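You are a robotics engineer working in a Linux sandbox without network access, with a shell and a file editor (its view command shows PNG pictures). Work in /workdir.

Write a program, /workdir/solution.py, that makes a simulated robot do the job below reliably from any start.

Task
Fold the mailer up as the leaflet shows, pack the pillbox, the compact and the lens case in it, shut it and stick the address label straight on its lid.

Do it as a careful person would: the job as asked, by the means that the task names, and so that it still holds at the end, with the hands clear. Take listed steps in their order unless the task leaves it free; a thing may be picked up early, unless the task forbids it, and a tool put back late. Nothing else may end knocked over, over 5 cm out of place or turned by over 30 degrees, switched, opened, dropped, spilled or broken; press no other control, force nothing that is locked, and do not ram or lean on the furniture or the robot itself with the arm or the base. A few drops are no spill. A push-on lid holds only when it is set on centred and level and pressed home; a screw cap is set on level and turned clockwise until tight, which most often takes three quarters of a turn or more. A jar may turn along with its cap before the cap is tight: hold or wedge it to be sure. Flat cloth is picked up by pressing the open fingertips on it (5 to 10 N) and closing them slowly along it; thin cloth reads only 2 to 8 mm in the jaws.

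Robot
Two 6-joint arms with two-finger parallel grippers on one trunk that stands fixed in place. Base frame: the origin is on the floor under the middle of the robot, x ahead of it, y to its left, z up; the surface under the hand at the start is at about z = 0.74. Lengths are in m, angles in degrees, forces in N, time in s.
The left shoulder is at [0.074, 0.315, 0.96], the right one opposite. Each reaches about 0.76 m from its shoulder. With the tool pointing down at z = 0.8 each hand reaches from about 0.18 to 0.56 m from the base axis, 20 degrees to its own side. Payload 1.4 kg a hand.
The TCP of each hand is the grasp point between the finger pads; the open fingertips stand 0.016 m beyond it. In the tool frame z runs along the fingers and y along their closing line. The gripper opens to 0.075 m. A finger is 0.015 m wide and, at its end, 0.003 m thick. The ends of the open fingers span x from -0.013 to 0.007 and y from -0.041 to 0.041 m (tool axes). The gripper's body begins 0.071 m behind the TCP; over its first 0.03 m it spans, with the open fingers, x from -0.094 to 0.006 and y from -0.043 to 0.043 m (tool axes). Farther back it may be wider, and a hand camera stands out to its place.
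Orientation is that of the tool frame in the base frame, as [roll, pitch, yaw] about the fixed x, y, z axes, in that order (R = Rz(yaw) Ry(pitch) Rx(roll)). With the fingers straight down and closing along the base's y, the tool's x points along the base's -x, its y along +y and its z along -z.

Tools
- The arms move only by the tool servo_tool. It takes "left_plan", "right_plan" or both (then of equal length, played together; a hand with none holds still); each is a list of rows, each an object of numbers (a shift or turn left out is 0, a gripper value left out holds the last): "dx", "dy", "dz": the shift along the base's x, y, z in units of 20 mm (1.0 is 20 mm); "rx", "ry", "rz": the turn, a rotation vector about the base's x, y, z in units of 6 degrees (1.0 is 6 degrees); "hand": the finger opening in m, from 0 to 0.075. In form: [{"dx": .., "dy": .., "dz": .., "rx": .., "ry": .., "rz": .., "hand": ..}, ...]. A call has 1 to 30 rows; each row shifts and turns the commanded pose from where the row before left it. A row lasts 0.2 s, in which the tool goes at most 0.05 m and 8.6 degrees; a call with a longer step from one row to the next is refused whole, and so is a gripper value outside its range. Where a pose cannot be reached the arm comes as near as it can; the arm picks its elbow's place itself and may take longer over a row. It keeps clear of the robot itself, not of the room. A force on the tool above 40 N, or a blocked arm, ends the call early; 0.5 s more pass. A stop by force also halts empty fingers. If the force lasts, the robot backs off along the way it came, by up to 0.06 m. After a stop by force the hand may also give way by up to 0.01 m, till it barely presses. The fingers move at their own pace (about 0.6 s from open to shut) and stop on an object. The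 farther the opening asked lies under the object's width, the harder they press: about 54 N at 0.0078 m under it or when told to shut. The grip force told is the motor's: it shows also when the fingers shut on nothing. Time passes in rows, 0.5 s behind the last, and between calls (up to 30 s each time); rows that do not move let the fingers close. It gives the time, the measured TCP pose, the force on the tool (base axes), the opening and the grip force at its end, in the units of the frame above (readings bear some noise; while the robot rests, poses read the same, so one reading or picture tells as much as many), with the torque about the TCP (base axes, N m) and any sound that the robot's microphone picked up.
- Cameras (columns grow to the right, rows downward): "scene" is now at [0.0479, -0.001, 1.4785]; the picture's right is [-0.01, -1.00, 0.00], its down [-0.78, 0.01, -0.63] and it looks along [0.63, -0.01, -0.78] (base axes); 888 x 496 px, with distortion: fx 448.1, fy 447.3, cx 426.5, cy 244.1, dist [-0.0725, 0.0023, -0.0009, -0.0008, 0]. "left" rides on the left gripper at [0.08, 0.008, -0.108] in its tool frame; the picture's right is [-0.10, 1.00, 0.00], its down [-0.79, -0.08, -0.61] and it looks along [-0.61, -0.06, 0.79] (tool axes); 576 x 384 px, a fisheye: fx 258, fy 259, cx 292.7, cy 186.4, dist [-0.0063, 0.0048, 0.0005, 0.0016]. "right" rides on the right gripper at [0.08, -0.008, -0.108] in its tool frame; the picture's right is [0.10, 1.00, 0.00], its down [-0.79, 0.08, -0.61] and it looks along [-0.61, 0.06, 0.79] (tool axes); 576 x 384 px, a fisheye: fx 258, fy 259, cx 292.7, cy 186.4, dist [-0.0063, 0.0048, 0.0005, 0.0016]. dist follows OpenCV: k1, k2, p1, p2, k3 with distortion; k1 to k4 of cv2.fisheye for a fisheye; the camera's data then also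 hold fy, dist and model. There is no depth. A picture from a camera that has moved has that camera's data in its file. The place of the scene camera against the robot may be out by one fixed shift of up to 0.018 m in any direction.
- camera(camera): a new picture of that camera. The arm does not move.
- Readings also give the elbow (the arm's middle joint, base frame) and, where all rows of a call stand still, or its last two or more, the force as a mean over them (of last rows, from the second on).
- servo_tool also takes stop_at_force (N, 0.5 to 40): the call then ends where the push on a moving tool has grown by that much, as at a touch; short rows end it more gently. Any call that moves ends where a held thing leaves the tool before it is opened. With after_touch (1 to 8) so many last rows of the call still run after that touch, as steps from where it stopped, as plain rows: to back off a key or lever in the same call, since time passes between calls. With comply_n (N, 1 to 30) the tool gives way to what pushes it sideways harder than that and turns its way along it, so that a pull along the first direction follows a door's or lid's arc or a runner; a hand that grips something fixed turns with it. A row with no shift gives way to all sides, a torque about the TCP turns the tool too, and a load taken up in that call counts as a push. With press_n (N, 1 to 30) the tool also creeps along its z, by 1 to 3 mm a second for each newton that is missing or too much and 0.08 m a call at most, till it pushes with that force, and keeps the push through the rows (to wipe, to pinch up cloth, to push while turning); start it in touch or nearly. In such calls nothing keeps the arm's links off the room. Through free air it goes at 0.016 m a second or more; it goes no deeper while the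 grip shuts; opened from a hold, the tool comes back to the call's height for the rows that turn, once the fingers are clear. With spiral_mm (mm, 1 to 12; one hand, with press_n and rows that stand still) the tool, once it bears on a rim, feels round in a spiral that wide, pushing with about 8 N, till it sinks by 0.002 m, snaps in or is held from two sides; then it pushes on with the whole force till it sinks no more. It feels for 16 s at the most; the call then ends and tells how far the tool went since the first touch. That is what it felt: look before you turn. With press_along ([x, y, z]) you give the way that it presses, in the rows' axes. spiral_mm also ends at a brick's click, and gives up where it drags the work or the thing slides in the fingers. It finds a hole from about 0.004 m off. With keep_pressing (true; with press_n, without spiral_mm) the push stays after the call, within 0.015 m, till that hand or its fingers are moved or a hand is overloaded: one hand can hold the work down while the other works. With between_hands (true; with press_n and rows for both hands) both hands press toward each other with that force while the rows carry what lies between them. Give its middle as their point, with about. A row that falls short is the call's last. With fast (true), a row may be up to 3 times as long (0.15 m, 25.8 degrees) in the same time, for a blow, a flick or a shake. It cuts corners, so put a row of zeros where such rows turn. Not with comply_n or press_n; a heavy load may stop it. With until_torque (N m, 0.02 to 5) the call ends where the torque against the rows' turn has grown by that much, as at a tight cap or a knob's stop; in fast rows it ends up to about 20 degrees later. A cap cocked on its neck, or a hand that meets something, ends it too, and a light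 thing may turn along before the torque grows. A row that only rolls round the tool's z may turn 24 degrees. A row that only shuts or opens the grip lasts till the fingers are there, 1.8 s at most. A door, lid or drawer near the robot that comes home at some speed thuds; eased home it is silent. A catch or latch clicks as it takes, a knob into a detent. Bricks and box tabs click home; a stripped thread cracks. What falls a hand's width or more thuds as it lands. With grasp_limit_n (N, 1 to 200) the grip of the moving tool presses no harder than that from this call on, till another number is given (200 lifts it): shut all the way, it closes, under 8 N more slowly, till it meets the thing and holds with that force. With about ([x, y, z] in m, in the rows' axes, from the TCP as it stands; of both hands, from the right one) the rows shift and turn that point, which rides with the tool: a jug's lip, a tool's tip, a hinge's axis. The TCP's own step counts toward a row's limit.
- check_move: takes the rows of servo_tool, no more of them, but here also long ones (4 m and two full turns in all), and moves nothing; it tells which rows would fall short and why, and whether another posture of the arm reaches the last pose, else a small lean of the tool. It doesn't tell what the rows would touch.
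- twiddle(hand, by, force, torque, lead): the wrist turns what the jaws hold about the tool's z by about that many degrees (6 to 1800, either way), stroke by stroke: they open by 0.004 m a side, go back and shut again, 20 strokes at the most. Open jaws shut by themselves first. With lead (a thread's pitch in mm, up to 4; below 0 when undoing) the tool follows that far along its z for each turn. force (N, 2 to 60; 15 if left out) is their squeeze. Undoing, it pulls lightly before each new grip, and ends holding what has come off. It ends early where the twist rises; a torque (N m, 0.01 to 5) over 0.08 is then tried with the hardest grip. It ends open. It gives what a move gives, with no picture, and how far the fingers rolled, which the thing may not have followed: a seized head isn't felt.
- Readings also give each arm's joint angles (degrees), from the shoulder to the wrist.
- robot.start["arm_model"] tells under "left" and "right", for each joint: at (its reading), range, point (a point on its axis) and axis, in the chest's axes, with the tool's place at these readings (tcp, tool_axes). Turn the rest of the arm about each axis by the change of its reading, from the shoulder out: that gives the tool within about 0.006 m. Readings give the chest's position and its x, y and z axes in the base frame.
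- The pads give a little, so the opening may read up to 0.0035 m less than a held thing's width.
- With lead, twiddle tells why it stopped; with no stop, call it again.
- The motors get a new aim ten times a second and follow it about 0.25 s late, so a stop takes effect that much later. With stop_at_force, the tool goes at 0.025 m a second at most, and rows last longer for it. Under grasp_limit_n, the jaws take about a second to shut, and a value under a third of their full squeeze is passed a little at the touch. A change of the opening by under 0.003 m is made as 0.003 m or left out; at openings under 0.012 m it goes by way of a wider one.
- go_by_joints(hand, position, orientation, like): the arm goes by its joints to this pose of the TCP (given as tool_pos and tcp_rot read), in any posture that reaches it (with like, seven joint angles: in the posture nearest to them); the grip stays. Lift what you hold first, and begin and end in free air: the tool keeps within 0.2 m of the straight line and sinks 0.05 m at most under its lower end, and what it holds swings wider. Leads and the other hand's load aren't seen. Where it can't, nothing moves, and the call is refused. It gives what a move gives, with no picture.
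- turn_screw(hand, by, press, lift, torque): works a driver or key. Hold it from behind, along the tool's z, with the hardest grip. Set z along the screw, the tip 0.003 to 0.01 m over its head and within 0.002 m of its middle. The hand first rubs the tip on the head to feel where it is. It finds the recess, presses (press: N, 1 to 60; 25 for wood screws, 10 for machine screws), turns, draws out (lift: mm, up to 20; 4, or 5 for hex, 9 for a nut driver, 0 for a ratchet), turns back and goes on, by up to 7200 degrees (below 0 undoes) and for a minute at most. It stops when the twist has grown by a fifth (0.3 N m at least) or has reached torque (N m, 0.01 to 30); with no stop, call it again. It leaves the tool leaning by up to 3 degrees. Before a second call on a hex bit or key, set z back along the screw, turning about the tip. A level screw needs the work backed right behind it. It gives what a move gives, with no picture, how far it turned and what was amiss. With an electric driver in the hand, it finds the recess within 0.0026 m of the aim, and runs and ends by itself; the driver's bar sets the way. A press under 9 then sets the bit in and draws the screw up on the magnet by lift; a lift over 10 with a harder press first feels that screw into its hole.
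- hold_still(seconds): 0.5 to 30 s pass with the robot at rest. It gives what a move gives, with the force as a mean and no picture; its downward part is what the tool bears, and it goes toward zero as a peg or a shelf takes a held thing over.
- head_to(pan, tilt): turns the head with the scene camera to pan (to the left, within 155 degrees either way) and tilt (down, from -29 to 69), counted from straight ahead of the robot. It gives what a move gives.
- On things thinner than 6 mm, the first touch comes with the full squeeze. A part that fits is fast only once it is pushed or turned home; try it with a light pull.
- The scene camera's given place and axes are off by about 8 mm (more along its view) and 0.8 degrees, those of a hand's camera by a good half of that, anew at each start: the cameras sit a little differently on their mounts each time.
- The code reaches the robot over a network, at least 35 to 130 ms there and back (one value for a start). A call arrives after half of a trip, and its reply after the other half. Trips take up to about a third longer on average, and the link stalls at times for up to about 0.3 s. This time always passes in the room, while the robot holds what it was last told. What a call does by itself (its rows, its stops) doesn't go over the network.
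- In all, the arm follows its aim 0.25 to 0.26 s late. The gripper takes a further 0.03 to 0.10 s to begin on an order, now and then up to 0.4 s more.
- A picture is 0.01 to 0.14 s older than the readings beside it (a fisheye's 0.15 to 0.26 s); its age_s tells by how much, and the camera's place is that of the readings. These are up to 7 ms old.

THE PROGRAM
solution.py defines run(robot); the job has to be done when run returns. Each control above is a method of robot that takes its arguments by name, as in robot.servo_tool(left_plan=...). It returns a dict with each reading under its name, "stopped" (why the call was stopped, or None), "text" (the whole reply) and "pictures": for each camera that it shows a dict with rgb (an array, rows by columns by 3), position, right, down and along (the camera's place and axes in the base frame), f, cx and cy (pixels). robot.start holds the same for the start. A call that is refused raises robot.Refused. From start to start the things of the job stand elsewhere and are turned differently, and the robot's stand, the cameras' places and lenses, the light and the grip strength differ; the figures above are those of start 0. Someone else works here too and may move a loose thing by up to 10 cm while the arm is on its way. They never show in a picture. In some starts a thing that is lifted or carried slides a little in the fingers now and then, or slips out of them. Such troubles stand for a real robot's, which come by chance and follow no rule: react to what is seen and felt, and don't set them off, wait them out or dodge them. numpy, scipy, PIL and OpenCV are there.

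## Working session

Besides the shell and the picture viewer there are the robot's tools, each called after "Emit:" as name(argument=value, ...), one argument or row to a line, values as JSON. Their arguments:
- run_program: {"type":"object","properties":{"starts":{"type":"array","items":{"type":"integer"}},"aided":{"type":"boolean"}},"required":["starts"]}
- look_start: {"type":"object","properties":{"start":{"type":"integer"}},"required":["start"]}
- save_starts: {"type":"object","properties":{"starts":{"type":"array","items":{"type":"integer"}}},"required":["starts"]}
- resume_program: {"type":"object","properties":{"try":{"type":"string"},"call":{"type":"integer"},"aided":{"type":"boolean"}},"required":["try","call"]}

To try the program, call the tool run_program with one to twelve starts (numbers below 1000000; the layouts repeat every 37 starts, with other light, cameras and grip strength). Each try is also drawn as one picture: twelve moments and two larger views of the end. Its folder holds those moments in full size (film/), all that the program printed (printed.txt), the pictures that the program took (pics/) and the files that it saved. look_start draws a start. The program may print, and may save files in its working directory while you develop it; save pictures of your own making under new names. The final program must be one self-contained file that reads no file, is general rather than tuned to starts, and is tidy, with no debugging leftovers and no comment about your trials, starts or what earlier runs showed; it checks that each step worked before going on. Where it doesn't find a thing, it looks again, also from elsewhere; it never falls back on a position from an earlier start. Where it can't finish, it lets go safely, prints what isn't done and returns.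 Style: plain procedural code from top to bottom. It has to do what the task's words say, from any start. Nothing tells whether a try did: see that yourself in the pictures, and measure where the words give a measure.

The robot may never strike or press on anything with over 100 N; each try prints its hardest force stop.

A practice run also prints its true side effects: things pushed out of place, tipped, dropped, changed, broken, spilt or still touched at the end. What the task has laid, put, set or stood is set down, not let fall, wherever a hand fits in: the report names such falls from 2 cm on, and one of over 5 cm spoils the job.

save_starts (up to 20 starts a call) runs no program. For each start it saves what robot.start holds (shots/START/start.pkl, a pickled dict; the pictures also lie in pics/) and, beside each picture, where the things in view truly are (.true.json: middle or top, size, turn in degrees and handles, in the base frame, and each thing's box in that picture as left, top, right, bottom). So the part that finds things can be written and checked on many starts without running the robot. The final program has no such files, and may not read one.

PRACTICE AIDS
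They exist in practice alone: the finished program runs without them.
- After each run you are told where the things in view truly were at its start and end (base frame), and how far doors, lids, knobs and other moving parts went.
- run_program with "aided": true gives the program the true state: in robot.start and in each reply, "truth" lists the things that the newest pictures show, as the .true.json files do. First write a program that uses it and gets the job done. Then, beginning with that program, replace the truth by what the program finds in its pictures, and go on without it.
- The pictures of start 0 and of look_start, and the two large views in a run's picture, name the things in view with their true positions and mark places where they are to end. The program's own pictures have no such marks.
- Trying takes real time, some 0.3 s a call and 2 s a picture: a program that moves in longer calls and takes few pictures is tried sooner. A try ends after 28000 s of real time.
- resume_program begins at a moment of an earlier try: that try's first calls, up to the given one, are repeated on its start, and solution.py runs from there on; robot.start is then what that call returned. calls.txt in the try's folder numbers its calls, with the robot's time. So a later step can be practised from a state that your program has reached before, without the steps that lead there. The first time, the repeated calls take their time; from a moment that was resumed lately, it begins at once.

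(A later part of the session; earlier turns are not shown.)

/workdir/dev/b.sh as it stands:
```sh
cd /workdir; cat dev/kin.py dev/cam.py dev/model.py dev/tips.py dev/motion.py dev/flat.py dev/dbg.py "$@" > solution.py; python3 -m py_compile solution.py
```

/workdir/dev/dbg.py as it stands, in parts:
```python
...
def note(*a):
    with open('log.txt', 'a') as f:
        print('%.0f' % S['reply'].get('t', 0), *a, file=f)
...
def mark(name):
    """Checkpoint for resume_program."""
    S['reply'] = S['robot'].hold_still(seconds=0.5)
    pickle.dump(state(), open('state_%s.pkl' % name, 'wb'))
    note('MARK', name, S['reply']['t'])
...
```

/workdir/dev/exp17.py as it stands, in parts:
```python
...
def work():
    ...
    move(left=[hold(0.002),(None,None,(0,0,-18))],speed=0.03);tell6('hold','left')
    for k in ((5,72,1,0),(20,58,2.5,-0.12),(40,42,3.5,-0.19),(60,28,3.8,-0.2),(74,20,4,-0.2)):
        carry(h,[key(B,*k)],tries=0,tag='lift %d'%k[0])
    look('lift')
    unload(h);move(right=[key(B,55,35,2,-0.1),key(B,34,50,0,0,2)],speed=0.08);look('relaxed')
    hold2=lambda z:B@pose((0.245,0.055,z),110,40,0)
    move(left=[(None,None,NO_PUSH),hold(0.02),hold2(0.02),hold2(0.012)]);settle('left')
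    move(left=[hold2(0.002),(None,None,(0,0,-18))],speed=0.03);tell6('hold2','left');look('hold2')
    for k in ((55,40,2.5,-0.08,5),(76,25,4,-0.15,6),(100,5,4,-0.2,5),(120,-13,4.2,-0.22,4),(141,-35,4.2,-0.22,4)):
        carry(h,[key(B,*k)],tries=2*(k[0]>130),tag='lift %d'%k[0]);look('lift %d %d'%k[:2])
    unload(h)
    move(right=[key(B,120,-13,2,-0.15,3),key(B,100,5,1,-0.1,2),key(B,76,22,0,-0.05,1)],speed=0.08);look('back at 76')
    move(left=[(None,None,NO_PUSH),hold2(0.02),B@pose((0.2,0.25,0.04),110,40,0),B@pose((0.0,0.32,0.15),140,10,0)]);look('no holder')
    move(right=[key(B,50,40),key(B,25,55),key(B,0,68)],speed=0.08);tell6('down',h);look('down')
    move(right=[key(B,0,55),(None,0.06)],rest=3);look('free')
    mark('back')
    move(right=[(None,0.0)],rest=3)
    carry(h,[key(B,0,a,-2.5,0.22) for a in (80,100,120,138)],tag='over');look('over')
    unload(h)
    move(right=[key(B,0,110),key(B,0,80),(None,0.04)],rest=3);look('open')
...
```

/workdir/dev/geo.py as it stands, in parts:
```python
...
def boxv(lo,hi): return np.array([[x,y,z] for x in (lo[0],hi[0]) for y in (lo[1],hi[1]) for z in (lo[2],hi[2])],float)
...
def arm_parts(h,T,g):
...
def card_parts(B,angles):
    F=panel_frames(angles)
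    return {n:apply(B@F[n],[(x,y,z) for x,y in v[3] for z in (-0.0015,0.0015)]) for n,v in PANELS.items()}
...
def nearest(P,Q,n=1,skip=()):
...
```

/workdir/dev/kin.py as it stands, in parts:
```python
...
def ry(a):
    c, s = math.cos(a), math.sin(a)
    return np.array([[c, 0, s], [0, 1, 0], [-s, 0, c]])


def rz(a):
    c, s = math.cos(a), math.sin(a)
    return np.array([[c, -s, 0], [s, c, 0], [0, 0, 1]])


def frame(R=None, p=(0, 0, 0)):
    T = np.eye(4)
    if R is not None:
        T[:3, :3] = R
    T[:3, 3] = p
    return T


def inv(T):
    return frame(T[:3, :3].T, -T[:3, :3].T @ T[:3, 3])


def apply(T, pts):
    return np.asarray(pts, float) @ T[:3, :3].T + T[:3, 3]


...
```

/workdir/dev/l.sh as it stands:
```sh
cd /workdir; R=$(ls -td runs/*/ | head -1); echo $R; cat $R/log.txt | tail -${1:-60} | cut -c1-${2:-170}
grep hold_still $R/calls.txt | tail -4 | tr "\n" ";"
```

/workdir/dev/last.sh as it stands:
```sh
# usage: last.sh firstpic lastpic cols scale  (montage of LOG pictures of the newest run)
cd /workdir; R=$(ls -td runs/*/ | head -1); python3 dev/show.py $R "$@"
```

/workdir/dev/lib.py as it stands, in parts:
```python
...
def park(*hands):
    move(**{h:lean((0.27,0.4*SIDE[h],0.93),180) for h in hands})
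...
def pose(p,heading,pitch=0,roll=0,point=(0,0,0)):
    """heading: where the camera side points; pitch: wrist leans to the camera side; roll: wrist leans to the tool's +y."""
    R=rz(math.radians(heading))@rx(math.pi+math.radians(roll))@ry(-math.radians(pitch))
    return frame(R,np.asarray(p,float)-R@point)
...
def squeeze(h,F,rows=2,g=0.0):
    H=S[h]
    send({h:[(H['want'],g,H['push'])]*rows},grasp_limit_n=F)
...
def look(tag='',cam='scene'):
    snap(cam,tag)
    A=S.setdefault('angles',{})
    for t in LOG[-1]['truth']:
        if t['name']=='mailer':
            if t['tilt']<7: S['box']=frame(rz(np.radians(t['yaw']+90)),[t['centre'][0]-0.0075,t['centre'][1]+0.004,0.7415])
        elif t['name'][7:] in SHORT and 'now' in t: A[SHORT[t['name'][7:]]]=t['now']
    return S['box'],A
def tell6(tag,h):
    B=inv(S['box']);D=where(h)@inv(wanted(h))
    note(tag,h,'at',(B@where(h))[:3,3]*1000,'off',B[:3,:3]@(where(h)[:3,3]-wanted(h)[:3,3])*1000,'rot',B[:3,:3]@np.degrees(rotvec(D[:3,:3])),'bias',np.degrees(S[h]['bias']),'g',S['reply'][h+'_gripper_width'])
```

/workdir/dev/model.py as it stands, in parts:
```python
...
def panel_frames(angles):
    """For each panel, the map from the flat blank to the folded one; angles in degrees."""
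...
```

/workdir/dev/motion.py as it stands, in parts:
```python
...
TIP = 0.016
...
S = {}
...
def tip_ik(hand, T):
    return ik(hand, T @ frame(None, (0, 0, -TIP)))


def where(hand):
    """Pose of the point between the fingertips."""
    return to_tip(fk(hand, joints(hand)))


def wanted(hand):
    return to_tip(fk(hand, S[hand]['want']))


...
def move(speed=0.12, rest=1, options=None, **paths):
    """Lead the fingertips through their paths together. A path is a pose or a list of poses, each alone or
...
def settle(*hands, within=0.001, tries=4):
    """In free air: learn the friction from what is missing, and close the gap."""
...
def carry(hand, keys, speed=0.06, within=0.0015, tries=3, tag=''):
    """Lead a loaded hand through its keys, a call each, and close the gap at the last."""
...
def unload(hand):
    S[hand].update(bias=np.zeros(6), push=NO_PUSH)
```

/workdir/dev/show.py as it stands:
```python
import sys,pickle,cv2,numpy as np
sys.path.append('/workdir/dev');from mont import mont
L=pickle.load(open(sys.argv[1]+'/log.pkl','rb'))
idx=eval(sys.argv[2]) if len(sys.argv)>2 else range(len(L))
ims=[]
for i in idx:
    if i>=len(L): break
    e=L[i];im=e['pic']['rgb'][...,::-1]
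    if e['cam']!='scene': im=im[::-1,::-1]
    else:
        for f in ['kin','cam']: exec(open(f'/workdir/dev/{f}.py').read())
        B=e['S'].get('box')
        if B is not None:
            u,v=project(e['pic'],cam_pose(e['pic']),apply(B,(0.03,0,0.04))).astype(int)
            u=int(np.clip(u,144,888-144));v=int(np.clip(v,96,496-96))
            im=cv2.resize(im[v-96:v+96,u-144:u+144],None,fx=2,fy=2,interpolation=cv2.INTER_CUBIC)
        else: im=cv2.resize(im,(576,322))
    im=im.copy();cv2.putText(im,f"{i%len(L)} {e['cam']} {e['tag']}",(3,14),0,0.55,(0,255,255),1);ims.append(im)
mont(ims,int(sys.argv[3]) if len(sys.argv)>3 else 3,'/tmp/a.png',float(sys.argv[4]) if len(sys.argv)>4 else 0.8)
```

```bash
cd /workdir && sh dev/l.sh 60 190; sh dev/last.sh "range(0,16)" 4 0.5
```

```text
runs/030_start0/
174   pic 0 scene moved | fw=73 bw=1 ([0.373, -0.003, 0.743], 0.0, 1)
183 hold left at [91.8 51.3  1.7] off [-0.2  1.3 -0.3] rot [ 0.1 -0.1  0.1] bias [0. 0. 0. 0. 0. 0.] g 0.0
184 lift 5 right at [-65.1 -37.9  44.9] off [-0.8 -0.5 -0.4] rot [-0.1  0.4 -0. ] bias [0. 0. 0. 0. 0. 0.] g 0.0025
185 lift 20 right at [-55.3 -38.8  75.8] off [ 2.  -1.4  1.6] rot [-0.1 -0.8  0. ] bias [ 0.  -0.   0.1 -0.3  0.1 -0.1] g 0.0025
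187 lift 40 right at [-30.1 -38.5 110.9] off [ 5.1 -1.1  2.3] rot [ 0.1 -1.3 -0.4] bias [ 0.1  0.3 -0.1 -0.2 -0.2  0.3] g 0.0025
188 lift 60 right at [  5.8 -38.9 135.1] off [ 7.1 -1.5  0.8] rot [ 0.1 -1.6 -0.5] bias [ 0.3  0.6 -0.3  0.4 -0.7  0.4] g 0.0025
190 lift 74 right at [ 36.4 -38.3 144.6] off [ 8.5 -0.9 -0.3] rot [-0.2 -1.3 -0.2] bias [ 0.6  0.7 -0.5  1.4 -1.2  0.6] g 0.0025
190   pic 1 scene lift | fw=15 bw=78 low=2 ([0.418, -0.004, 0.797], 0.0, 78)
192   pic 2 scene relaxed | fw=46 bw=37 low=1 ([0.384, -0.004, 0.776], 0.0, 37)
199 hold2 left at [239.1  56.1  -0.9] off [-5.9  1.1 -2.9] rot [-1.1  1.3 -0.5] bias [0. 0. 0. 0. 0. 0.] g 0.0
199   pic 3 scene hold2 | fw=45 bw=37 ([0.39, -0.005, 0.777], -1.0, 37)
201 lift 55 right at [  9.5 -40.2 131.7] off [14.7 -2.8  2.9] rot [-0.2 -3.5 -1. ] bias [0. 0. 0. 0. 0. 0.] g 0.0025
201   pic 4 scene lift 55 40 | fw=31 bw=61 ([0.407, -0.005, 0.791], -1.0, 61)
203 lift 76 right at [ 47.4 -41.  143. ] off [11.3 -3.6 -2.4] rot [-0.3 -2.1 -0.7] bias [ 0.4  0.4 -0.2  1.7 -1.4  0.1] g 0.0025
203   pic 5 scene lift 76 25 | fw=20 bw=79 ([0.424, -0.005, 0.797], -1.0, 79)
205 lift 100 right at [ 80.5 -40.5 143.9] off [-5.  -3.1 -2.5] rot [-0.1  1.7 -0.4] bias [ 0.8  0.4 -0.3  3.  -2.2  0.3] g 0.0025
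205   pic 6 scene lift 100 5 | fw=13 bw=94 ([0.439, -0.006, 0.798], -1.0, 94)
205 FAILED a place is out of the right hand's reach[ 21.2  70.7  18.2  90.4 -41.1 -62.7][489.1 -36.4 874.2]
41 69.2 s hold_still;75 112.3 s hold_still;97 157.4 s hold_still;107 168.5 s hold_still;
```

```bash
cd /workdir && sed -i 's/(100,5,4,-0.2,5),(120,-13,4.2,-0.22,4),(141,-35,4.2,-0.22,4)/(100,-3,4,-0.2,5),(120,-24,4.2,-0.22,4),(141,-42,4.2,-0.22,4)/; s/key(B,120,-13,2,-0.15,3),key(B,100,5,1,-0.1,2)/key(B,120,-24,2,-0.15,3),key(B,100,-3,1,-0.1,2)/' dev/exp17.py && sh dev/b.sh dev/lib.py dev/exp17.py && cat > /tmp/t.py <<'EOF'
exec(open('/workdir/dev/geo.py').read())
def about(p,R): return frame(R,np.asarray(p,float)-R@p)
def floor_at(th): return about((0.0565,0,0),ry(np.radians(th)))
G=pose((-0.093,-0.04,0),270,38,90)
B=frame(None,(0.365,0,0.7415))
for th,al in ((100,-3),(120,-24),(141,-42),(141,-50),(0,138),(0,130)):
    print(th,al,np.degrees(tip_ik('right',B@floor_at(th)@panel_frames({'front':al})['front']@G)[0]))
EOF
python3 /tmp/t.py
```

```text
100 -3 [ 24.2  37.6  75.   55.6 -36.9 -59.4]
120 -24 [ 22.5  46.1  63.4  59.  -36.9 -61.5]
141 -42 [ 20.7  62.1  40.1  70.3 -38.3 -63.5]
141 -50 [ 21.9  49.2  64.   51.4 -35.2 -62.8]
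0 138 [ 24.4  64.7  69.3  73.9 -53.4 -62.4]
0 130 [ 25.5  55.   82.7  59.9 -50.7 -58.6]
```

Emit:
resume_program(
  try="028_start0",
  call=107,
  aided=true,
)

```text
start 0: the program ran to its end; ended at 250 s after 61 calls; force stops 0; side effects: none; picture: runs/031_start0/film.png
truly, at the start (base frame, m): mailer middle [0.463, 0.016, 0.741], turned -89.0 degrees; pillbox middle [0.403, 0.433, 0.759], turned 62.0 degrees; mailer inside top [0.467, 0.016, 0.743], turned -89.0 degrees; compact middle [0.474, 0.395, 0.758], turned 62.0 degrees; lens case middle [0.544, 0.357, 0.758], turned 62.0 degrees; address label middle [0.436, -0.342, 0.815], turned -82.0 degrees; label feeder middle [0.474, -0.336, 0.777], turned -82.0 degrees; mailer right inner wall middle [0.466, -0.173, 0.741], turned to 0.0 degrees (shut 90.0, open 0.0); mailer right wall top middle [0.465, -0.139, 0.741], turned to 0.0 degrees (shut 90.0, open 0.0); mailer right front ear middle [0.378, -0.095, 0.741], turned to -0.0 degrees (shut 90.0, open 0.0); lost property board middle [0.478, 0.392, 0.745], turned 62.0 degrees; mailer right outer wall middle [0.465, -0.104, 0.741], turned to -0.0 degrees (shut 90.0, open 0.0)
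truly, at the end (base frame, m): mailer middle [0.362, -0.004, 0.741], turned -91.0 degrees; pillbox middle [0.403, 0.433, 0.759], turned 62.0 degrees; mailer inside top [0.366, -0.005, 0.743], turned -91.0 degrees; compact middle [0.474, 0.395, 0.758], turned 62.0 degrees; lens case middle [0.544, 0.357, 0.758], turned 62.0 degrees; address label middle [0.436, -0.342, 0.815], turned -82.0 degrees; mailer front wall middle [0.299, -0.004, 0.772], turned to 78.2 degrees (shut 90.0, open 0.0); mailer right front ear middle [0.298, -0.114, 0.771], turned to -1.1 degrees (shut 90.0, open 0.0); mailer right outer wall middle [0.361, -0.124, 0.742], turned to 0.1 degrees (shut 90.0, open 0.0); mailer right wall top middle [0.36, -0.159, 0.742], turned to -0.0 degrees (shut 90.0, open 0.0); mailer back wall middle [0.44, -0.005, 0.765], turned to 47.5 degrees (shut 90.0, open 0.0); mailer right back ear middle [0.438, -0.115, 0.764], turned to -0.1 degrees (shut 90.0, open 0.0); mailer left front ear middle [0.3, 0.106, 0.771], turned to -1.1 degrees (shut 90.0, open 0.0); mailer right inner wall middle [0.36, -0.194, 0.742], turned to 0.0 degrees (shut 90.0, open 0.0); mailer lid middle [0.499, -0.006, 0.828], turned to -1.3 degrees (shut 90.0, open 0.0); mailer right lid wing middle [0.499, -0.106, 0.828], turned to -0.0 degrees (shut 90.0, open 0.0)
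truly, parts that move: mailer right inner wall turns from 90 (shut) to 0 (open) degrees: 0 at the start, 0 to 0 on the way, 0 at the end; mailer right wall top turns from 90 (shut) to 0 (open) degrees: 0 at the start, 0 to 0 on the way, -0 at the end; mailer right front ear turns from 90 (shut) to 0 (open) degrees: -0 at the start, -5 to -0 on the way, -1.1 at the end; mailer right outer wall turns from 90 (shut) to 0 (open) degrees: -0 at the start, -1.2 to 1.4 on the way, 0.1 at the end; mailer front wall turns from 90 (shut) to 0 (open) degrees: 65.7 at the start, -37.9 to 138.4 on the way, 78.2 at the end; mailer left front ear turns from 90 (shut) to 0 (open) degrees: 0 at the start, -5 to 0 on the way, -1.1 at the end; mailer back wall turns from 90 (shut) to 0 (open) degrees: 1.4 at the start, 1.4 to 136.6 on the way, 47.5 at the end; mailer right back ear turns from 90 (shut) to 0 (open) degrees: 0.1 at the start, -0.1 to 0.3 on the way, -0.1 at the end
```

```bash
cd /workdir && sh dev/l.sh 32 170; sh dev/last.sh "range(0,16)" 4 0.5
```

```text
runs/031_start0/
195   pic 2 scene relaxed | fw=47 bw=36 low=2 ([0.387, -0.004, 0.775], 0.0, 36)
204 hold2 left at [238.4  55.3  -1. ] off [-6.6  0.3 -3. ] rot [-1.3  1.2 -0.8] bias [0. 0. 0. 0. 0. 0.] g 0.0
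204   pic 3 scene hold2 | fw=46 bw=36 ([0.392, -0.006, 0.776], -1.0, 36)
205 lift 55 right at [  9.3 -40.6 131.1] off [14.5 -3.2  2.3] rot [-0.2 -3.  -1. ] bias [0. 0. 0. 0. 0. 0.] g 0.0025
205   pic 4 scene lift 55 40 | fw=32 bw=60 ([0.41, -0.006, 0.791], -1.0, 60)
207 lift 76 right at [ 48.  -41.4 143.1] off [11.9 -3.9 -2.3] rot [-0.3 -2.4 -0.7] bias [ 0.5  0.2  0.1  1.4 -1.2  0.2] g 0.0025
207   pic 5 scene lift 76 25 | fw=20 bw=79 ([0.427, -0.006, 0.797], -1.0, 79)
209 lift 100 right at [ 66.8 -41.6 144.6] off [-13.7  -4.2  -2.8] rot [-1.1  3.3 -0.2] bias [ 1.   0.2 -0.1  2.8 -2.   0.5] g 0.0025
209   pic 6 scene lift 100 -3 | fw=12 bw=89 ([0.436, -0.006, 0.798], -1.0, 89)
211 lift 120 right at [120.2 -40.5 132.1] off [ 3.4 -3.1 -1.9] rot [-0.9 -0.5 -0. ] bias [ 0.9  0.2 -0.5  1.  -1.8  0.1] g 0.0025
211   pic 7 scene lift 120 -24 | fw=-24 bw=119 ([0.465, -0.007, 0.791], -1.0, 119)
212 lift 141 right at [147.2 -39.4 111.3] off [-2.8 -2.   4.3] rot [-1.   0.2  0.1] bias [ 1.  -0.2  0.1  0.7 -2.5  0.4] g 0.0025
213 lift 141 again right at [148.1 -38.8 111.3] off [-1.9 -1.4  4.3] rot [-0.8  0.   0.1] bias [ 0.9  0.1  0.5 -0.3 -3.1  0.4] g 0.0025
214 lift 141 again right at [149.7 -38.6 109.9] off [-0.3 -1.2  2.8] rot [-0.6  0.2  0.1] bias [ 0.8  0.3  1.  -1.3 -3.6  0.4] g 0.0025
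214   pic 8 scene lift 141 -42 | fw=-38 row=-1 low=-1 bw=137 ([0.479, -0.007, 0.78], -1.0, 137)
217   pic 9 scene back at 76 | fw=20 row=-1 bw=76 ([0.424, -0.006, 0.797], -1.0, 76)
223   pic 10 scene no holder | fw=20 row=-1 bw=76 ([0.424, -0.006, 0.797], -1.0, 77)
226 down right at [-68.  -35.7  35.1] off [2.1 1.7 1.4] rot [0.2 0.3 0. ] bias [0. 0. 0. 0. 0. 0.] g 0.0025
226   pic 11 scene down | fw=66 bw=62 ([0.378, -0.002, 0.743], -1.0, 2)
229   pic 12 scene free | fw=23 bw=63 ([0.379, -0.003, 0.741], 0.0, 0)
230 MARK back 230.1
234 over right at [-59.6 -36.4  38.6] off [7.2 1.  2.8] rot [-0.4 -1.6 -0.3] bias [0. 0. 0. 0. 0. 0.] g 0.0025
236 over right at [-46.9 -37.6  40.7] off [ 7.2 -0.2  4.9] rot [ 0.8 -1.4 -0.4] bias [-0.   0.   0.4  0.1 -0.9  0.3] g 0.0025
238 over right at [-46.4 -38.1  35.2] off [-4.1 -0.7  3.7] rot [-0.2  2.1 -1. ] bias [ 0.4  0.6  0.4  0.6 -0.9  0.5] g 0.0025
240 over right at [-37.9 -37.   29. ] off [-4.5  0.4  4.6] rot [ 0.   1.3 -0.4] bias [ 0.5  0.6  0.6 -0.4 -0.3 -0.2] g 0.0025
241 over again right at [-37.7 -37.1  28.5] off [-4.3  0.3  4.2] rot [-0.   1.6 -0.4] bias [ 0.5  0.9  0.1 -0.9  0.2 -0.3] g 0.0025
242 over again right at [-37.4 -37.1  28.4] off [-3.9  0.3  4. ] rot [ 0.   1.7 -0.3] bias [ 0.5  0.8  0.1 -2.   0.7 -0.4] g 0.0025
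244 over again right at [-37.3 -37.1  28.1] off [-3.9  0.3  3.8] rot [-0.   1.6 -0.3] bias [ 0.5  0.6  0.4 -3.2  1.3 -0.3] g 0.0025
244   pic 13 scene over | fw=138 rfe=-5 bw=32 lfe=-5 l=-2 ([0.371, 0.001, 0.741], -1.0, 0)
247   pic 14 scene open | fw=78 rfe=-1 bw=45 lfe=-1 l=-2 ([0.362, -0.005, 0.741], -1.0, 0)
249   pic 15 scene end | fw=78 rfe=-1 bw=48 lfe=-1 l=-1 ([0.362, -0.004, 0.741], -1.0, 0)
250 MARK walls 250.3
97 157.4 s hold_still;107 168.5 s hold_still;154 230.1 s hold_still;168 250.3 s hold_still;
```

View /tmp/a.png

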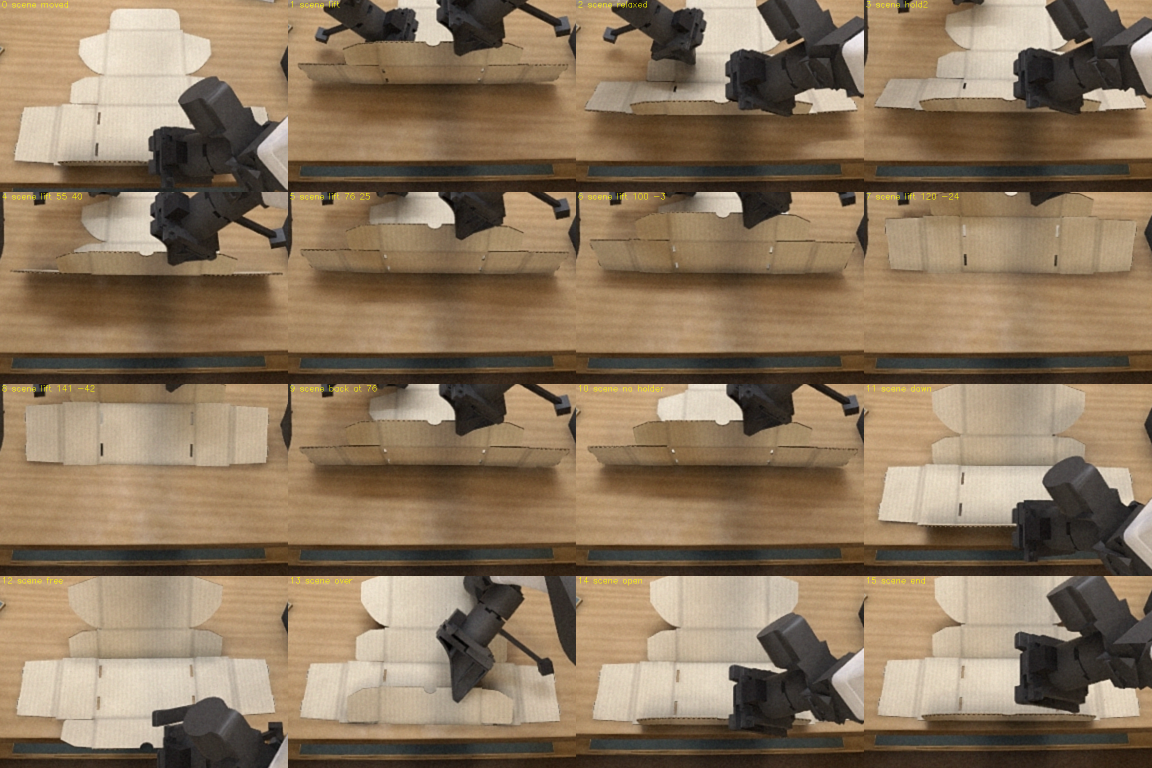

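```bash
cd /workdir && cat > dev/t17.py <<'EOF'
exec(open('/workdir/dev/geo.py').read())
PLATE={'plate':boxv((-0.2,-0.5,0.86),(0.165,0.5,0.965))}
for fa in (25,80):
  for bx in (0.40,0.43):
    B=frame(None,(bx,0,0.7415))
    C=card_parts(B,{'front':fa,'back':80})
    C={k:v for k,v in C.items() if not any(w in k for w in ('outer','top','inner','floor'))}
    E=B@frame(rz(math.pi/2),(0,-0.153,0))
    print('front',fa,'box',bx)
    for X0 in (-0.03,-0.01,0.01):
      s=''
      for pitch in (0,10,20,30,38):
        d=[];ms=[];pl=[]
        for roll in (2,-20,-43):
            T=E@pose((0,-X0,0.002),90,pitch,-roll,(0.005,0.033,0))
            P,q,m=arm_parts('right',T,0.066)
            d.append(nearest(P,C)[0]);ms.append(np.degrees(m));pl.append(nearest({k:v for k,v in P.items() if k not in('upper',)},PLATE)[0][0])
        x=min(d);s+=' | p%d %.0f %s/%s m%.0f pl%.0f'%(pitch,x[0],x[1],x[2].replace('right','r')[:9],min(ms),min(pl))
      print(X0,s)
EOF
python3 dev/t17.py
```

```text
front 25 box 0.4
-0.03  | p0 0 f+3/back m13 pl114 | p10 0 m5/lid m26 pl91 | p20 20 f+1/r front e m40 pl72 | p30 15 f+1/r front e m34 pl62 | p38 11 f+1/r front e m26 pl49
-0.01  | p0 0 f+3/back m10 pl134 | p10 0 f+3/back m25 pl111 | p20 12 f+3/back m39 pl92 | p30 28 f+2/r front e m37 pl80 | p38 21 f+3/r front e m30 pl68
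0.01  | p0 0 f+2/r back ea m6 pl154 | p10 0 f+3/back m22 pl130 | p20 0 f+3/back m39 pl111 | p30 13 f+3/lid m37 pl99 | p38 23 cam/r front e m34 pl88
front 25 box 0.43
-0.03  | p0 0 f+3/back m8 pl144 | p10 0 m5/lid m24 pl120 | p20 20 f+1/r front e m39 pl102 | p30 15 f+1/r front e m37 pl90 | p38 11 f+1/r front e m33 pl78
-0.01  | p0 0 f+3/back m4 pl163 | p10 0 f+3/back m21 pl140 | p20 12 f+3/back m38 pl121 | p30 28 f+2/r front e m37 pl109 | p38 21 f+3/r front e m34 pl98
0.01  | p0 0 f+2/r back ea m-2 pl169 | p10 0 f+3/back m18 pl160 | p20 0 f+3/back m37 pl141 | p30 13 f+3/lid m37 pl128 | p38 23 cam/r front e m35 pl117
front 80 box 0.4
-0.03  | p0 0 f+3/back m13 pl114 | p10 0 m5/lid m26 pl91 | p20 0 f+4/front m40 pl72 | p30 0 f+2/r front e m34 pl62 | p38 0 f+2/r front e m26 pl49
-0.01  | p0 0 f+3/back m10 pl134 | p10 0 f+3/back m25 pl111 | p20 12 f+3/back m39 pl92 | p30 0 rail/front m37 pl80 | p38 0 f+4/front m30 pl68
0.01  | p0 0 f+2/r back ea m6 pl154 | p10 0 f+3/back m22 pl130 | p20 0 f+3/back m39 pl111 | p30 13 f+3/lid m37 pl99 | p38 3 rail/front m34 pl88
front 80 box 0.43
-0.03  | p0 0 f+3/back m8 pl144 | p10 0 m5/lid m24 pl120 | p20 0 f+4/front m39 pl102 | p30 0 f+2/r front e m37 pl90 | p38 0 f+2/r front e m33 pl78
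-0.01  | p0 0 f+3/back m4 pl163 | p10 0 f+3/back m21 pl140 | p20 12 f+3/back m38 pl121 | p30 0 rail/front m37 pl109 | p38 0 f+4/front m34 pl98
0.01  | p0 0 f+2/r back ea m-2 pl169 | p10 0 f+3/back m18 pl160 | p20 0 f+3/back m37 pl141 | p30 13 f+3/lid m37 pl128 | p38 3 rail/front m35 pl117
```

```bash
cd /workdir && head -24 runs/028_start0/log.txt | cut -c1-170
```

```text
127 touch right pt [-122.2  -39.3    0.2] off [0.3 0.7 0.8] F [0.7, -0.3, 4.6] g 0.075 0.0
129 press right pt [-124.1  -43.1   -3.4] off [-1.7 -3.1 -2.8] F [-1.1, -1.8, 24.8] g 0.0747 0.1
134 sq right pt [-124.9  -42.9   -3.3] off [-2.4 -2.9 -2.7] F [-2.7, -1.3, 26.5] g 0.0703 9.7
134   pic 0 right sq |  ([0.453, 0.007, 0.742], 1.0, 0)
134 inner at -52.2718608186327
139 rolled right pt [-52.1 -41.6  -3.8] off [ 0.2 -1.6 -5.8] F [-12.0, -1.4, 23.5] g 0.0587 15.2
139   pic 1 right rolled | fw=43 ([0.455, 0.007, 0.741], 1.0, 0)
142 back right pt [-56.9 -48.9  -2.1] off [-6.6 -8.9 -4.1] F [-1.0, -1.6, 18.3] g 0.0742 0.0
142   pic 2 right back | fw=15 ([0.455, 0.007, 0.742], 1.0, 0)
148 sq right pt [-127.4  -50.6   -3.7] off [-0.7 -9.9 -5.7] F [-1.8, -0.8, 15.8] g 0.06 10.1
148   pic 3 right sq | fw=15 ([0.455, 0.006, 0.742], 1.0, 0)
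148 inner at -58.54239779955328
152 rolled right pt [-56.4 -47.6  -1.1] off [ 3.6 -7.3 -3.1] F [-10.1, -4.8, 24.3] g 0.0573 12.9
152   pic 4 right rolled | fw=59 ([0.455, 0.006, 0.741], 1.0, 0)
156 back right pt [-48.2 -45.5   3.5] off [ 9.8 -5.3  1.5] F [5.9, 1.7, -2.0] g 0.075 0.1
156   pic 5 right back | fw=26 ([0.456, 0.006, 0.742], 1.0, 0)
157 MARK pried 157.4
160 shut right at [-62.9 -34.3  36.4] off [-6.4  1.7 -3.7] rot [0.2 1.1 0.7] bias [0. 0. 0. 0. 0. 0.] g 0.0025
160   pic 6 right shut | fw=89 bw=1 ([0.451, 0.009, 0.743], 1.0, 1)
160   pic 7 scene held | fw=89 bw=1 ([0.451, 0.009, 0.743], 1.0, 1)
160 grasp [-92.9 -37.4  -0.8] [-0.7  2.1  0.2]
167 moved right at [-103.5  -46.8   35.2] off [1.  1.8 1.4] rot [ 0.1 -0.1  0.1] bias [0. 0. 0. 0. 0. 0.] g 0.0025
167   pic 8 scene moved | fw=66 bw=1 ([0.419, -0.003, 0.744], -1.0, 2)
167 grasp [-94.1 -37.9   2.2]
```

```bash
cd /workdir && cat > dev/act.py <<'EOF'
def floor_at(th): return about((0.0565,0,0),ry(np.radians(th)))
def wall(a): return panel_frames({'front':a})['front']
def up(T,z): return frame(None,(0,0,z))@T
def wait(t): S['reply']=S['robot'].hold_still(seconds=t)
def hold(h,T,force=18,high=0.08):
    move(**{h:[(up(T,high),0.0),up(T,0.01)]});settle(h)
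    move(**{h:[T,(None,None,(0,0,-force))]},speed=0.03)
def let_go(h,high=0.09):
    unload(h);move(**{h:[up(wanted(h),0.01),up(wanted(h),high)]})
def pry(h,E,heading,pitch,L=0.063):
    s=1 if heading==270 else -1;w=0.075;d=E[:3,0]
    def f(z,roll,x,w=w): return E@pose((x,0,z),heading,pitch,s*roll,(0.005,-s*w/2,0))
    x=-L-0.003+w
    move(**{h:[(f(0.1,2,x),w),f(0.012,2,x)]});settle(h)
    move(**{h:f(0.002,2,x)},speed=0.015)
    move(**{h:[(None,None,d*1.5+(0,0,-10)),(None,None,d*3+(0,0,-22))]},rest=2)
    for stage in range(2):
        squeeze(h,13,1,0.045)
        g=S['reply'][h+'_gripper_width'];x=(inv(E)@where(h)@(0.005,-s*g/2,0,1))[0];note('squeezed',g,'inner at %.1f'%(x*1000))
        move(**{h:[(f(0.002,roll,x,g),None,d*1+(0,0,-22)) for roll in (-5,-15,-28,-36,-43)]},speed=0.06,rest=2)
        g=S['reply'][h+'_gripper_width'];note('rolled',g,(inv(E)@where(h)@(0.005,-s*g/2,0,1))[:3]*1000);look('rolled',h)
        move(**{h:[(f(0.002,-43,x),w,d*1.5+(0,0,-12))]},options=dict(grasp_limit_n=200))
        move(**{h:[f(0.002,roll,x+0.002) for roll in (-28,-15)]+[(f(0.002,0,x+0.002),None,d*2+(0,0,-22 if stage==0 else -3))]},speed=0.12);look('back',h)
    a=26;D=L*math.sin(math.radians(a))-0.002;keys=[]
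    for t in np.radians(np.linspace(a,90,7)):
        g=D/math.tan(t)+0.003/math.sin(t)
        keys.append((E@pose((-L*math.cos(t)-0.0015,0,L*math.sin(t)-D),heading,pitch,0,(0.005,s*g/2,0)),g if t<1.55 else 0.0,(0,0,-2.5,*(0.2*E[:3,1]))))
    move(**{h:keys},speed=0.05,rest=2);tell6('shut',h);look('shut',h)
def key(B,th,al,f=0,m=0,c=0):
    T=B@floor_at(th)@wall(al)@S['G']
    F=B[:3,:3]@ry(np.radians(th))@(c,0,f)
    M=B[:3,1]*m+np.cross(apply(B@floor_at(th),(-0.0565,-0.02,0))-apply(T,(0,0,-TIP)),F)
    return (T,None,np.r_[F,M])
EOF
cat > dev/exp18.py <<'EOF'
FROM='028_start0/state_held'
def work():
    h='right';B=S['box']
    B2=frame(None,(0.365,0,0.7415))
    unload(h)
    move(right=[key(B,0,75),key(B2,0,75)],speed=0.08);settle(h);B,A=look('moved')
    hold('left',B@pose((0.092,0.05,0.002),80,42,0))
    move(right=[key(B,*k) for k in ((5,72,1,0),(20,58,2,-0.1),(40,42,2.7,-0.15),(60,28,3,-0.17),(74,20,3.2,-0.17))],speed=0.07,rest=4);tell6('lift',h)
    look('lift')
    unload(h);move(right=[key(B,55,35,1.5,-0.1),key(B,36,50,0,0,2)],speed=0.08)
    let_go('left',0.02);hold('left',B@pose((0.243,0.055,0.002),110,40,0),15,0.02);B1,A=look('hold2')
    for k in ((55,40,2,-0.08,4),(76,22,3.2,-0.15,5),(100,-6,4,-0.2,5),(120,-26,4.2,-0.22,4),(143,-46,4.5,-0.22,4)):
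        carry(h,[key(B,*k)],tries=2*(k[0]>130),tag='lift %d'%k[0])
    look('top');wait(6);look('dwelt')
    unload(h)
    move(right=[key(B,120,-26,2,-0.15,3),key(B,100,-6,1,-0.1,2),key(B,80,18,0,-0.05,1)],speed=0.08);look('back at 80')
    let_go('left',0.02);move(left=[B@pose((0.2,0.25,0.04),110,40,0),B@pose((0.03,0.25,0.12),90,30,0)])
    B2=frame(None,(0.42,0,0.7415))
    move(right=[key(B,50,45),key(B,25,62),key(B,0,85)],speed=0.08);look('down')
    move(right=key(B2,0,85),speed=0.08);settle(h);B,A=look('moved')
    hold('left',B@pose((0.025,0.05,0.002),90,30,0));B,A=look('holder')
    def push(al,f):
        F=wall(al);return (B@pose(apply(F,(-0.0565-0.042,-0.04,-0.002)),270,38,0,(0.005,0.015,0)),0.03,B[:3,:3]@F[:3,2]*f)
    move(right=[push(90,3),push(110,4.5)],speed=0.05)
    carry(h,[push(130,5.5),push(146,6)],tag='push',tries=2);look('push');wait(5);look('dwelt')
    unload(h);move(right=[push(a,0) for a in (120,95,75)]);move(right=up(wanted(h),0.06));let_go('left');park('left');B,A=look('free')
    mark('walls')
    for h,s in (('right',-1),('left',1)):
        pry(h,B@frame(rz(-s*math.pi/2),(0,s*0.158,0)),180+90*s,25,0.0635)
        unload(h);move(**{h:[(None,0.04)]},rest=2);move(**{h:up(wanted(h),0.08)});park(h);B,A=look('pried')
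    mark('pried')
EOF
sh dev/b.sh dev/lib.py dev/act.py dev/exp18.py
```

```text
(no output)
```

Emit:
resume_program(
  try="028_start0",
  call=107,
  aided=true,
)

```text
start 0: the program ran to its end; ended at 361 s after 115 calls; force stops 0; side effects: none; picture: runs/032_start0/film.png
truly, at the start (base frame, m): mailer middle [0.463, 0.016, 0.741], turned -89.0 degrees; pillbox middle [0.403, 0.433, 0.759], turned 62.0 degrees; mailer inside top [0.467, 0.016, 0.743], turned -89.0 degrees; compact middle [0.474, 0.395, 0.758], turned 62.0 degrees; lens case middle [0.544, 0.357, 0.758], turned 62.0 degrees; address label middle [0.436, -0.342, 0.815], turned -82.0 degrees; label feeder middle [0.474, -0.336, 0.777], turned -82.0 degrees; mailer right inner wall middle [0.466, -0.173, 0.741], turned to 0.0 degrees (shut 90.0, open 0.0); mailer right wall top middle [0.465, -0.139, 0.741], turned to 0.0 degrees (shut 90.0, open 0.0); mailer right front ear middle [0.378, -0.095, 0.741], turned to -0.0 degrees (shut 90.0, open 0.0); lost property board middle [0.478, 0.392, 0.745], turned 62.0 degrees; mailer right outer wall middle [0.465, -0.104, 0.741], turned to -0.0 degrees (shut 90.0, open 0.0)
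truly, at the end (base frame, m): mailer middle [0.424, -0.004, 0.741], turned -91.0 degrees; pillbox middle [0.403, 0.433, 0.759], turned 62.0 degrees; mailer inside top [0.428, -0.004, 0.743], turned -91.0 degrees; compact middle [0.474, 0.395, 0.758], turned 62.0 degrees; lens case middle [0.544, 0.357, 0.758], turned 62.0 degrees; address label middle [0.436, -0.342, 0.815], turned -82.0 degrees; label feeder middle [0.474, -0.336, 0.777], turned -82.0 degrees; lost property board middle [0.478, 0.392, 0.745], turned 62.0 degrees; mailer right inner wall middle [0.419, -0.185, 0.763], turned to 41.7 degrees (shut 90.0, open 0.0); mailer left inner wall middle [0.428, 0.176, 0.765], turned to 43.5 degrees (shut 90.0, open 0.0); mailer left front ear middle [0.365, 0.107, 0.771], turned to -0.6 degrees (shut 90.0, open 0.0); mailer right wall top middle [0.42, -0.159, 0.742], turned to 1.1 degrees (shut 90.0, open 0.0); mailer left wall top middle [0.428, 0.151, 0.742], turned to 1.3 degrees (shut 90.0, open 0.0); mailer right front ear middle [0.36, -0.113, 0.771], turned to -0.6 degrees (shut 90.0, open 0.0); mailer left outer wall middle [0.427, 0.116, 0.742], turned to 0.7 degrees (shut 90.0, open 0.0); mailer right outer wall middle [0.421, -0.124, 0.742], turned to 0.5 degrees (shut 90.0, open 0.0)
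truly, parts that move: mailer right inner wall turns from 90 (shut) to 0 (open) degrees: 0 at the start, -0.2 to 84.3 on the way, 41.7 at the end; mailer right wall top turns from 90 (shut) to 0 (open) degrees: 0 at the start, 0 to 8.9 on the way, 1.1 at the end; mailer right front ear turns from 90 (shut) to 0 (open) degrees: -0 at the start, -9.2 to -0 on the way, -0.6 at the end; mailer right outer wall turns from 90 (shut) to 0 (open) degrees: -0 at the start, -1.7 to 2.3 on the way, 0.5 at the end; mailer front wall turns from 90 (shut) to 0 (open) degrees: 65.7 at the start, -40 to 139.4 on the way, 81.4 at the end; mailer left front ear turns from 90 (shut) to 0 (open) degrees: 0 at the start, -9.2 to 0 on the way, -0.6 at the end; mailer back wall turns from 90 (shut) to 0 (open) degrees: 1.4 at the start, 1.4 to 137 on the way, 67.6 at the end; mailer right back ear turns from 90 (shut) to 0 (open) degrees: 0.1 at the start, -0.1 to 0.3 on the way, 0.1 at the end
```

```bash
cd /workdir && sh dev/l.sh 62 150; sh dev/last.sh "range(0,24)" 6 0.4
```

```text
runs/032_start0/
174   pic 0 scene moved | fw=72 bw=2 ([0.375, -0.003, 0.743], 0.0, 2)
190 lift right at [ 37.  -39.5 144.1] off [ 9.1 -2.1 -0.8] rot [ 0.3 -2.4  0.2] bias [0. 0. 0. 0. 0. 0.] g 0.0025
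190   pic 1 scene lift | fw=14 bw=78 low=1 ([0.421, -0.005, 0.797], 0.0, 78)
203   pic 2 scene hold2 | fw=45 bw=39 ([0.395, -0.007, 0.778], -1.0, 39)
205 lift 55 right at [  8.5 -41.7 130.8] off [13.7 -4.3  2. ] rot [-0.2 -2.5 -1.1] bias [0. 0. 0. 0. 0. 0.] g 0.0025
206 lift 76 right at [ 37.7 -41.4 142.6] off [ 3.5 -3.9 -3.1] rot [-0.6 -0.5 -0.5] bias [ 0.6  0.1  0.2  1.  -0.9  0.3] g 0.0025
208 lift 100 right at [ 70.8 -42.2 145.4] off [-7.8 -4.7 -2.2] rot [-0.8  2.3 -0.4] bias [ 0.9  0.   0.   1.3 -1.5  0.3] g 0.0025
210 lift 120 right at [117.2 -41.2 132.8] off [ 1.7 -3.8 -1.3] rot [-0.6 -0.6 -0.1] bias [ 1.1 -0.1 -0.1 -0.1 -1.3  0.1] g 0.0025
211 lift 143 right at [148.5 -40.4 110.3] off [-2.7 -3.   6.2] rot [-0.6  0.6 -0.3] bias [ 1.2  0.1 -0.5  0.2 -1.8  0.4] g 0.0025
212 lift 143 again right at [148.9 -40.3 110. ] off [-2.2 -2.8  5.9] rot [-0.6  0.6 -0.3] bias [ 1.2  0.3  0.2 -1.2 -2.1  0.2] g 0.0025
213 lift 143 again right at [149.  -40.2 109.5] off [-2.2 -2.8  5.4] rot [-0.5  0.6 -0.2] bias [ 1.2  0.4  1.1 -2.6 -2.3  0.1] g 0.0025
213   pic 3 scene top | fw=-39 llw=1 row=-1 low=-1 bw=136 ([0.48, -0.009, 0.781], -1.0, 137)
220   pic 4 scene dwelt | fw=-40 llw=1 row=-2 low=-2 bw=137 ([0.48, -0.009, 0.78], -1.0, 137)
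223   pic 5 scene back at 80 | fw=16 llw=1 row=-1 bw=81 ([0.43, -0.007, 0.798], -1.0, 81)
232   pic 6 scene down | fw=82 bw=67 ([0.378, -0.006, 0.744], -1.0, 2)
236   pic 7 scene moved | fw=83 bw=67 ([0.43, -0.005, 0.743], -1.0, 1)
246   pic 8 scene holder | fw=84 bw=67 llw=1 ([0.43, -0.005, 0.742], -1.0, 0)
249 push right at [-20.4 -40.2  33.2] off [-4.4 -4.2 -3.3] rot [-0.3  1.7 -0.3] bias [0. 0. 0. 0. 0. 0.] g 0.0307
250 push right at [-13.7 -39.9  27.4] off [-5.9 -3.9 -0.9] rot [-0.3  1.8 -0.5] bias [ 0.3 -0.3 -0.  -0.8  0.4 -0.1] g 0.031
251 push again right at [-12.8 -39.8  27.1] off [-5.  -3.8 -1.1] rot [-0.3  1.7 -0.6] bias [ 0.5 -0.2 -0.2 -1.7  0.7 -0.5] g 0.0307
252 push again right at [-12.4 -39.5  26.7] off [-4.6 -3.5 -1.5] rot [-0.4  1.5 -0.4] bias [ 0.7 -0.1 -0.3 -2.7  1.  -0.8] g 0.031
252   pic 9 scene push | fw=138 rfe=-7 bw=67 lfe=-7 ([0.431, -0.005, 0.741], -1.0, 0)
258   pic 10 scene dwelt | fw=139 rfe=-9 bw=67 lfe=-9 ([0.431, -0.005, 0.741], -1.0, 0)
267   pic 11 scene free | fw=82 bw=67 ([0.431, -0.005, 0.741], -1.0, 0)
269 MARK walls 268.6
286 squeezed 0.066 inner at 4.5
291 rolled 0.0612 [ 3.5  2.5 -0.5]
291   pic 12 right rolled | riw=48 fw=82 bw=67 ([0.431, -0.007, 0.742], -1.0, 0)
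294   pic 13 right back | riw=20 fw=82 bw=67 ([0.431, -0.007, 0.742], -1.0, 0)
297 squeezed 0.046 inner at -1.7
301 rolled 0.0442 [-0.1 10.9 -0.3]
301   pic 14 right rolled | riw=84 rwt=3 fw=82 bw=67 ([0.431, -0.008, 0.742], -1.0, 0)
305   pic 15 right back | riw=42 fw=82 bw=67 ([0.431, -0.007, 0.742], -1.0, 0)
308 shut right at [  -4.1 -161.2   33.6] off [-8.6 -5.2 -6.1] rot [-1.5  2.1  0.3] bias [0. 0. 0. 0. 0. 0.] g 0.0022
308   pic 16 right shut | riw=76 rwt=9 row=2 fw=82 bw=67 ([0.427, -0.009, 0.749], -1.0, 3)
314   pic 17 scene pried | riw=42 lwt=1 rwt=1 llw=1 ([0.429, 0.016, 0.741], 0.0, 0)
331 squeezed 0.071 inner at 7.6
335 rolled 0.0607 [ 5.9 -2.3  0.4]
335   pic 18 left rolled | liw=48 lwt=1 llw=1 fw=82 bw=67 ([0.43, 0.016, 0.742], 0.0, 0)
339   pic 19 left back | liw=20 llw=1 fw=82 bw=67 ([0.43, 0.016, 0.742], 0.0, 0)
343 SAID stopped in row 1 (left hand): the held thing left the tool; the commanded pose is now the measured one
343 STOPPED stopped in row 1 (left hand): the held thing left the tool; the commanded pose is now the measured one
343 squeezed 0.0437 inner at -2.9
347 rolled 0.044 [ -0.1 -15.9  -0.2]
347   pic 20 left rolled | liw=87 lwt=2 llw=1 fw=82 bw=67 ([0.429, 0.018, 0.742], 0.0, 0)
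351   pic 21 left back | liw=43 llw=1 fw=82 bw=67 ([0.43, 0.017, 0.742], 0.0, 0)
353 shut left at [ -6.  160.9  29.9] off [-9.6  3.9 -9.9] rot [ 1.3  2.3 -0.1] bias [0. 0. 0. 0. 0. 0.] g 0.0022
353   pic 22 left shut | liw=78 lwt=9 low=2 llw=1 fw=81 bw=68 ([0.422, 0.019, 0.746], -1.0, 2)
360   pic 23 scene pried | riw=42 liw=44 lwt=1 rwt=1 ([0.424, -0.004, 0.741], -1.0, 0)
361 MARK pried 360.8
139 220.0 s hold_still;164 257.7 s hold_still;171 268.6 s hold_still;222 360.8 s hold_still;
```

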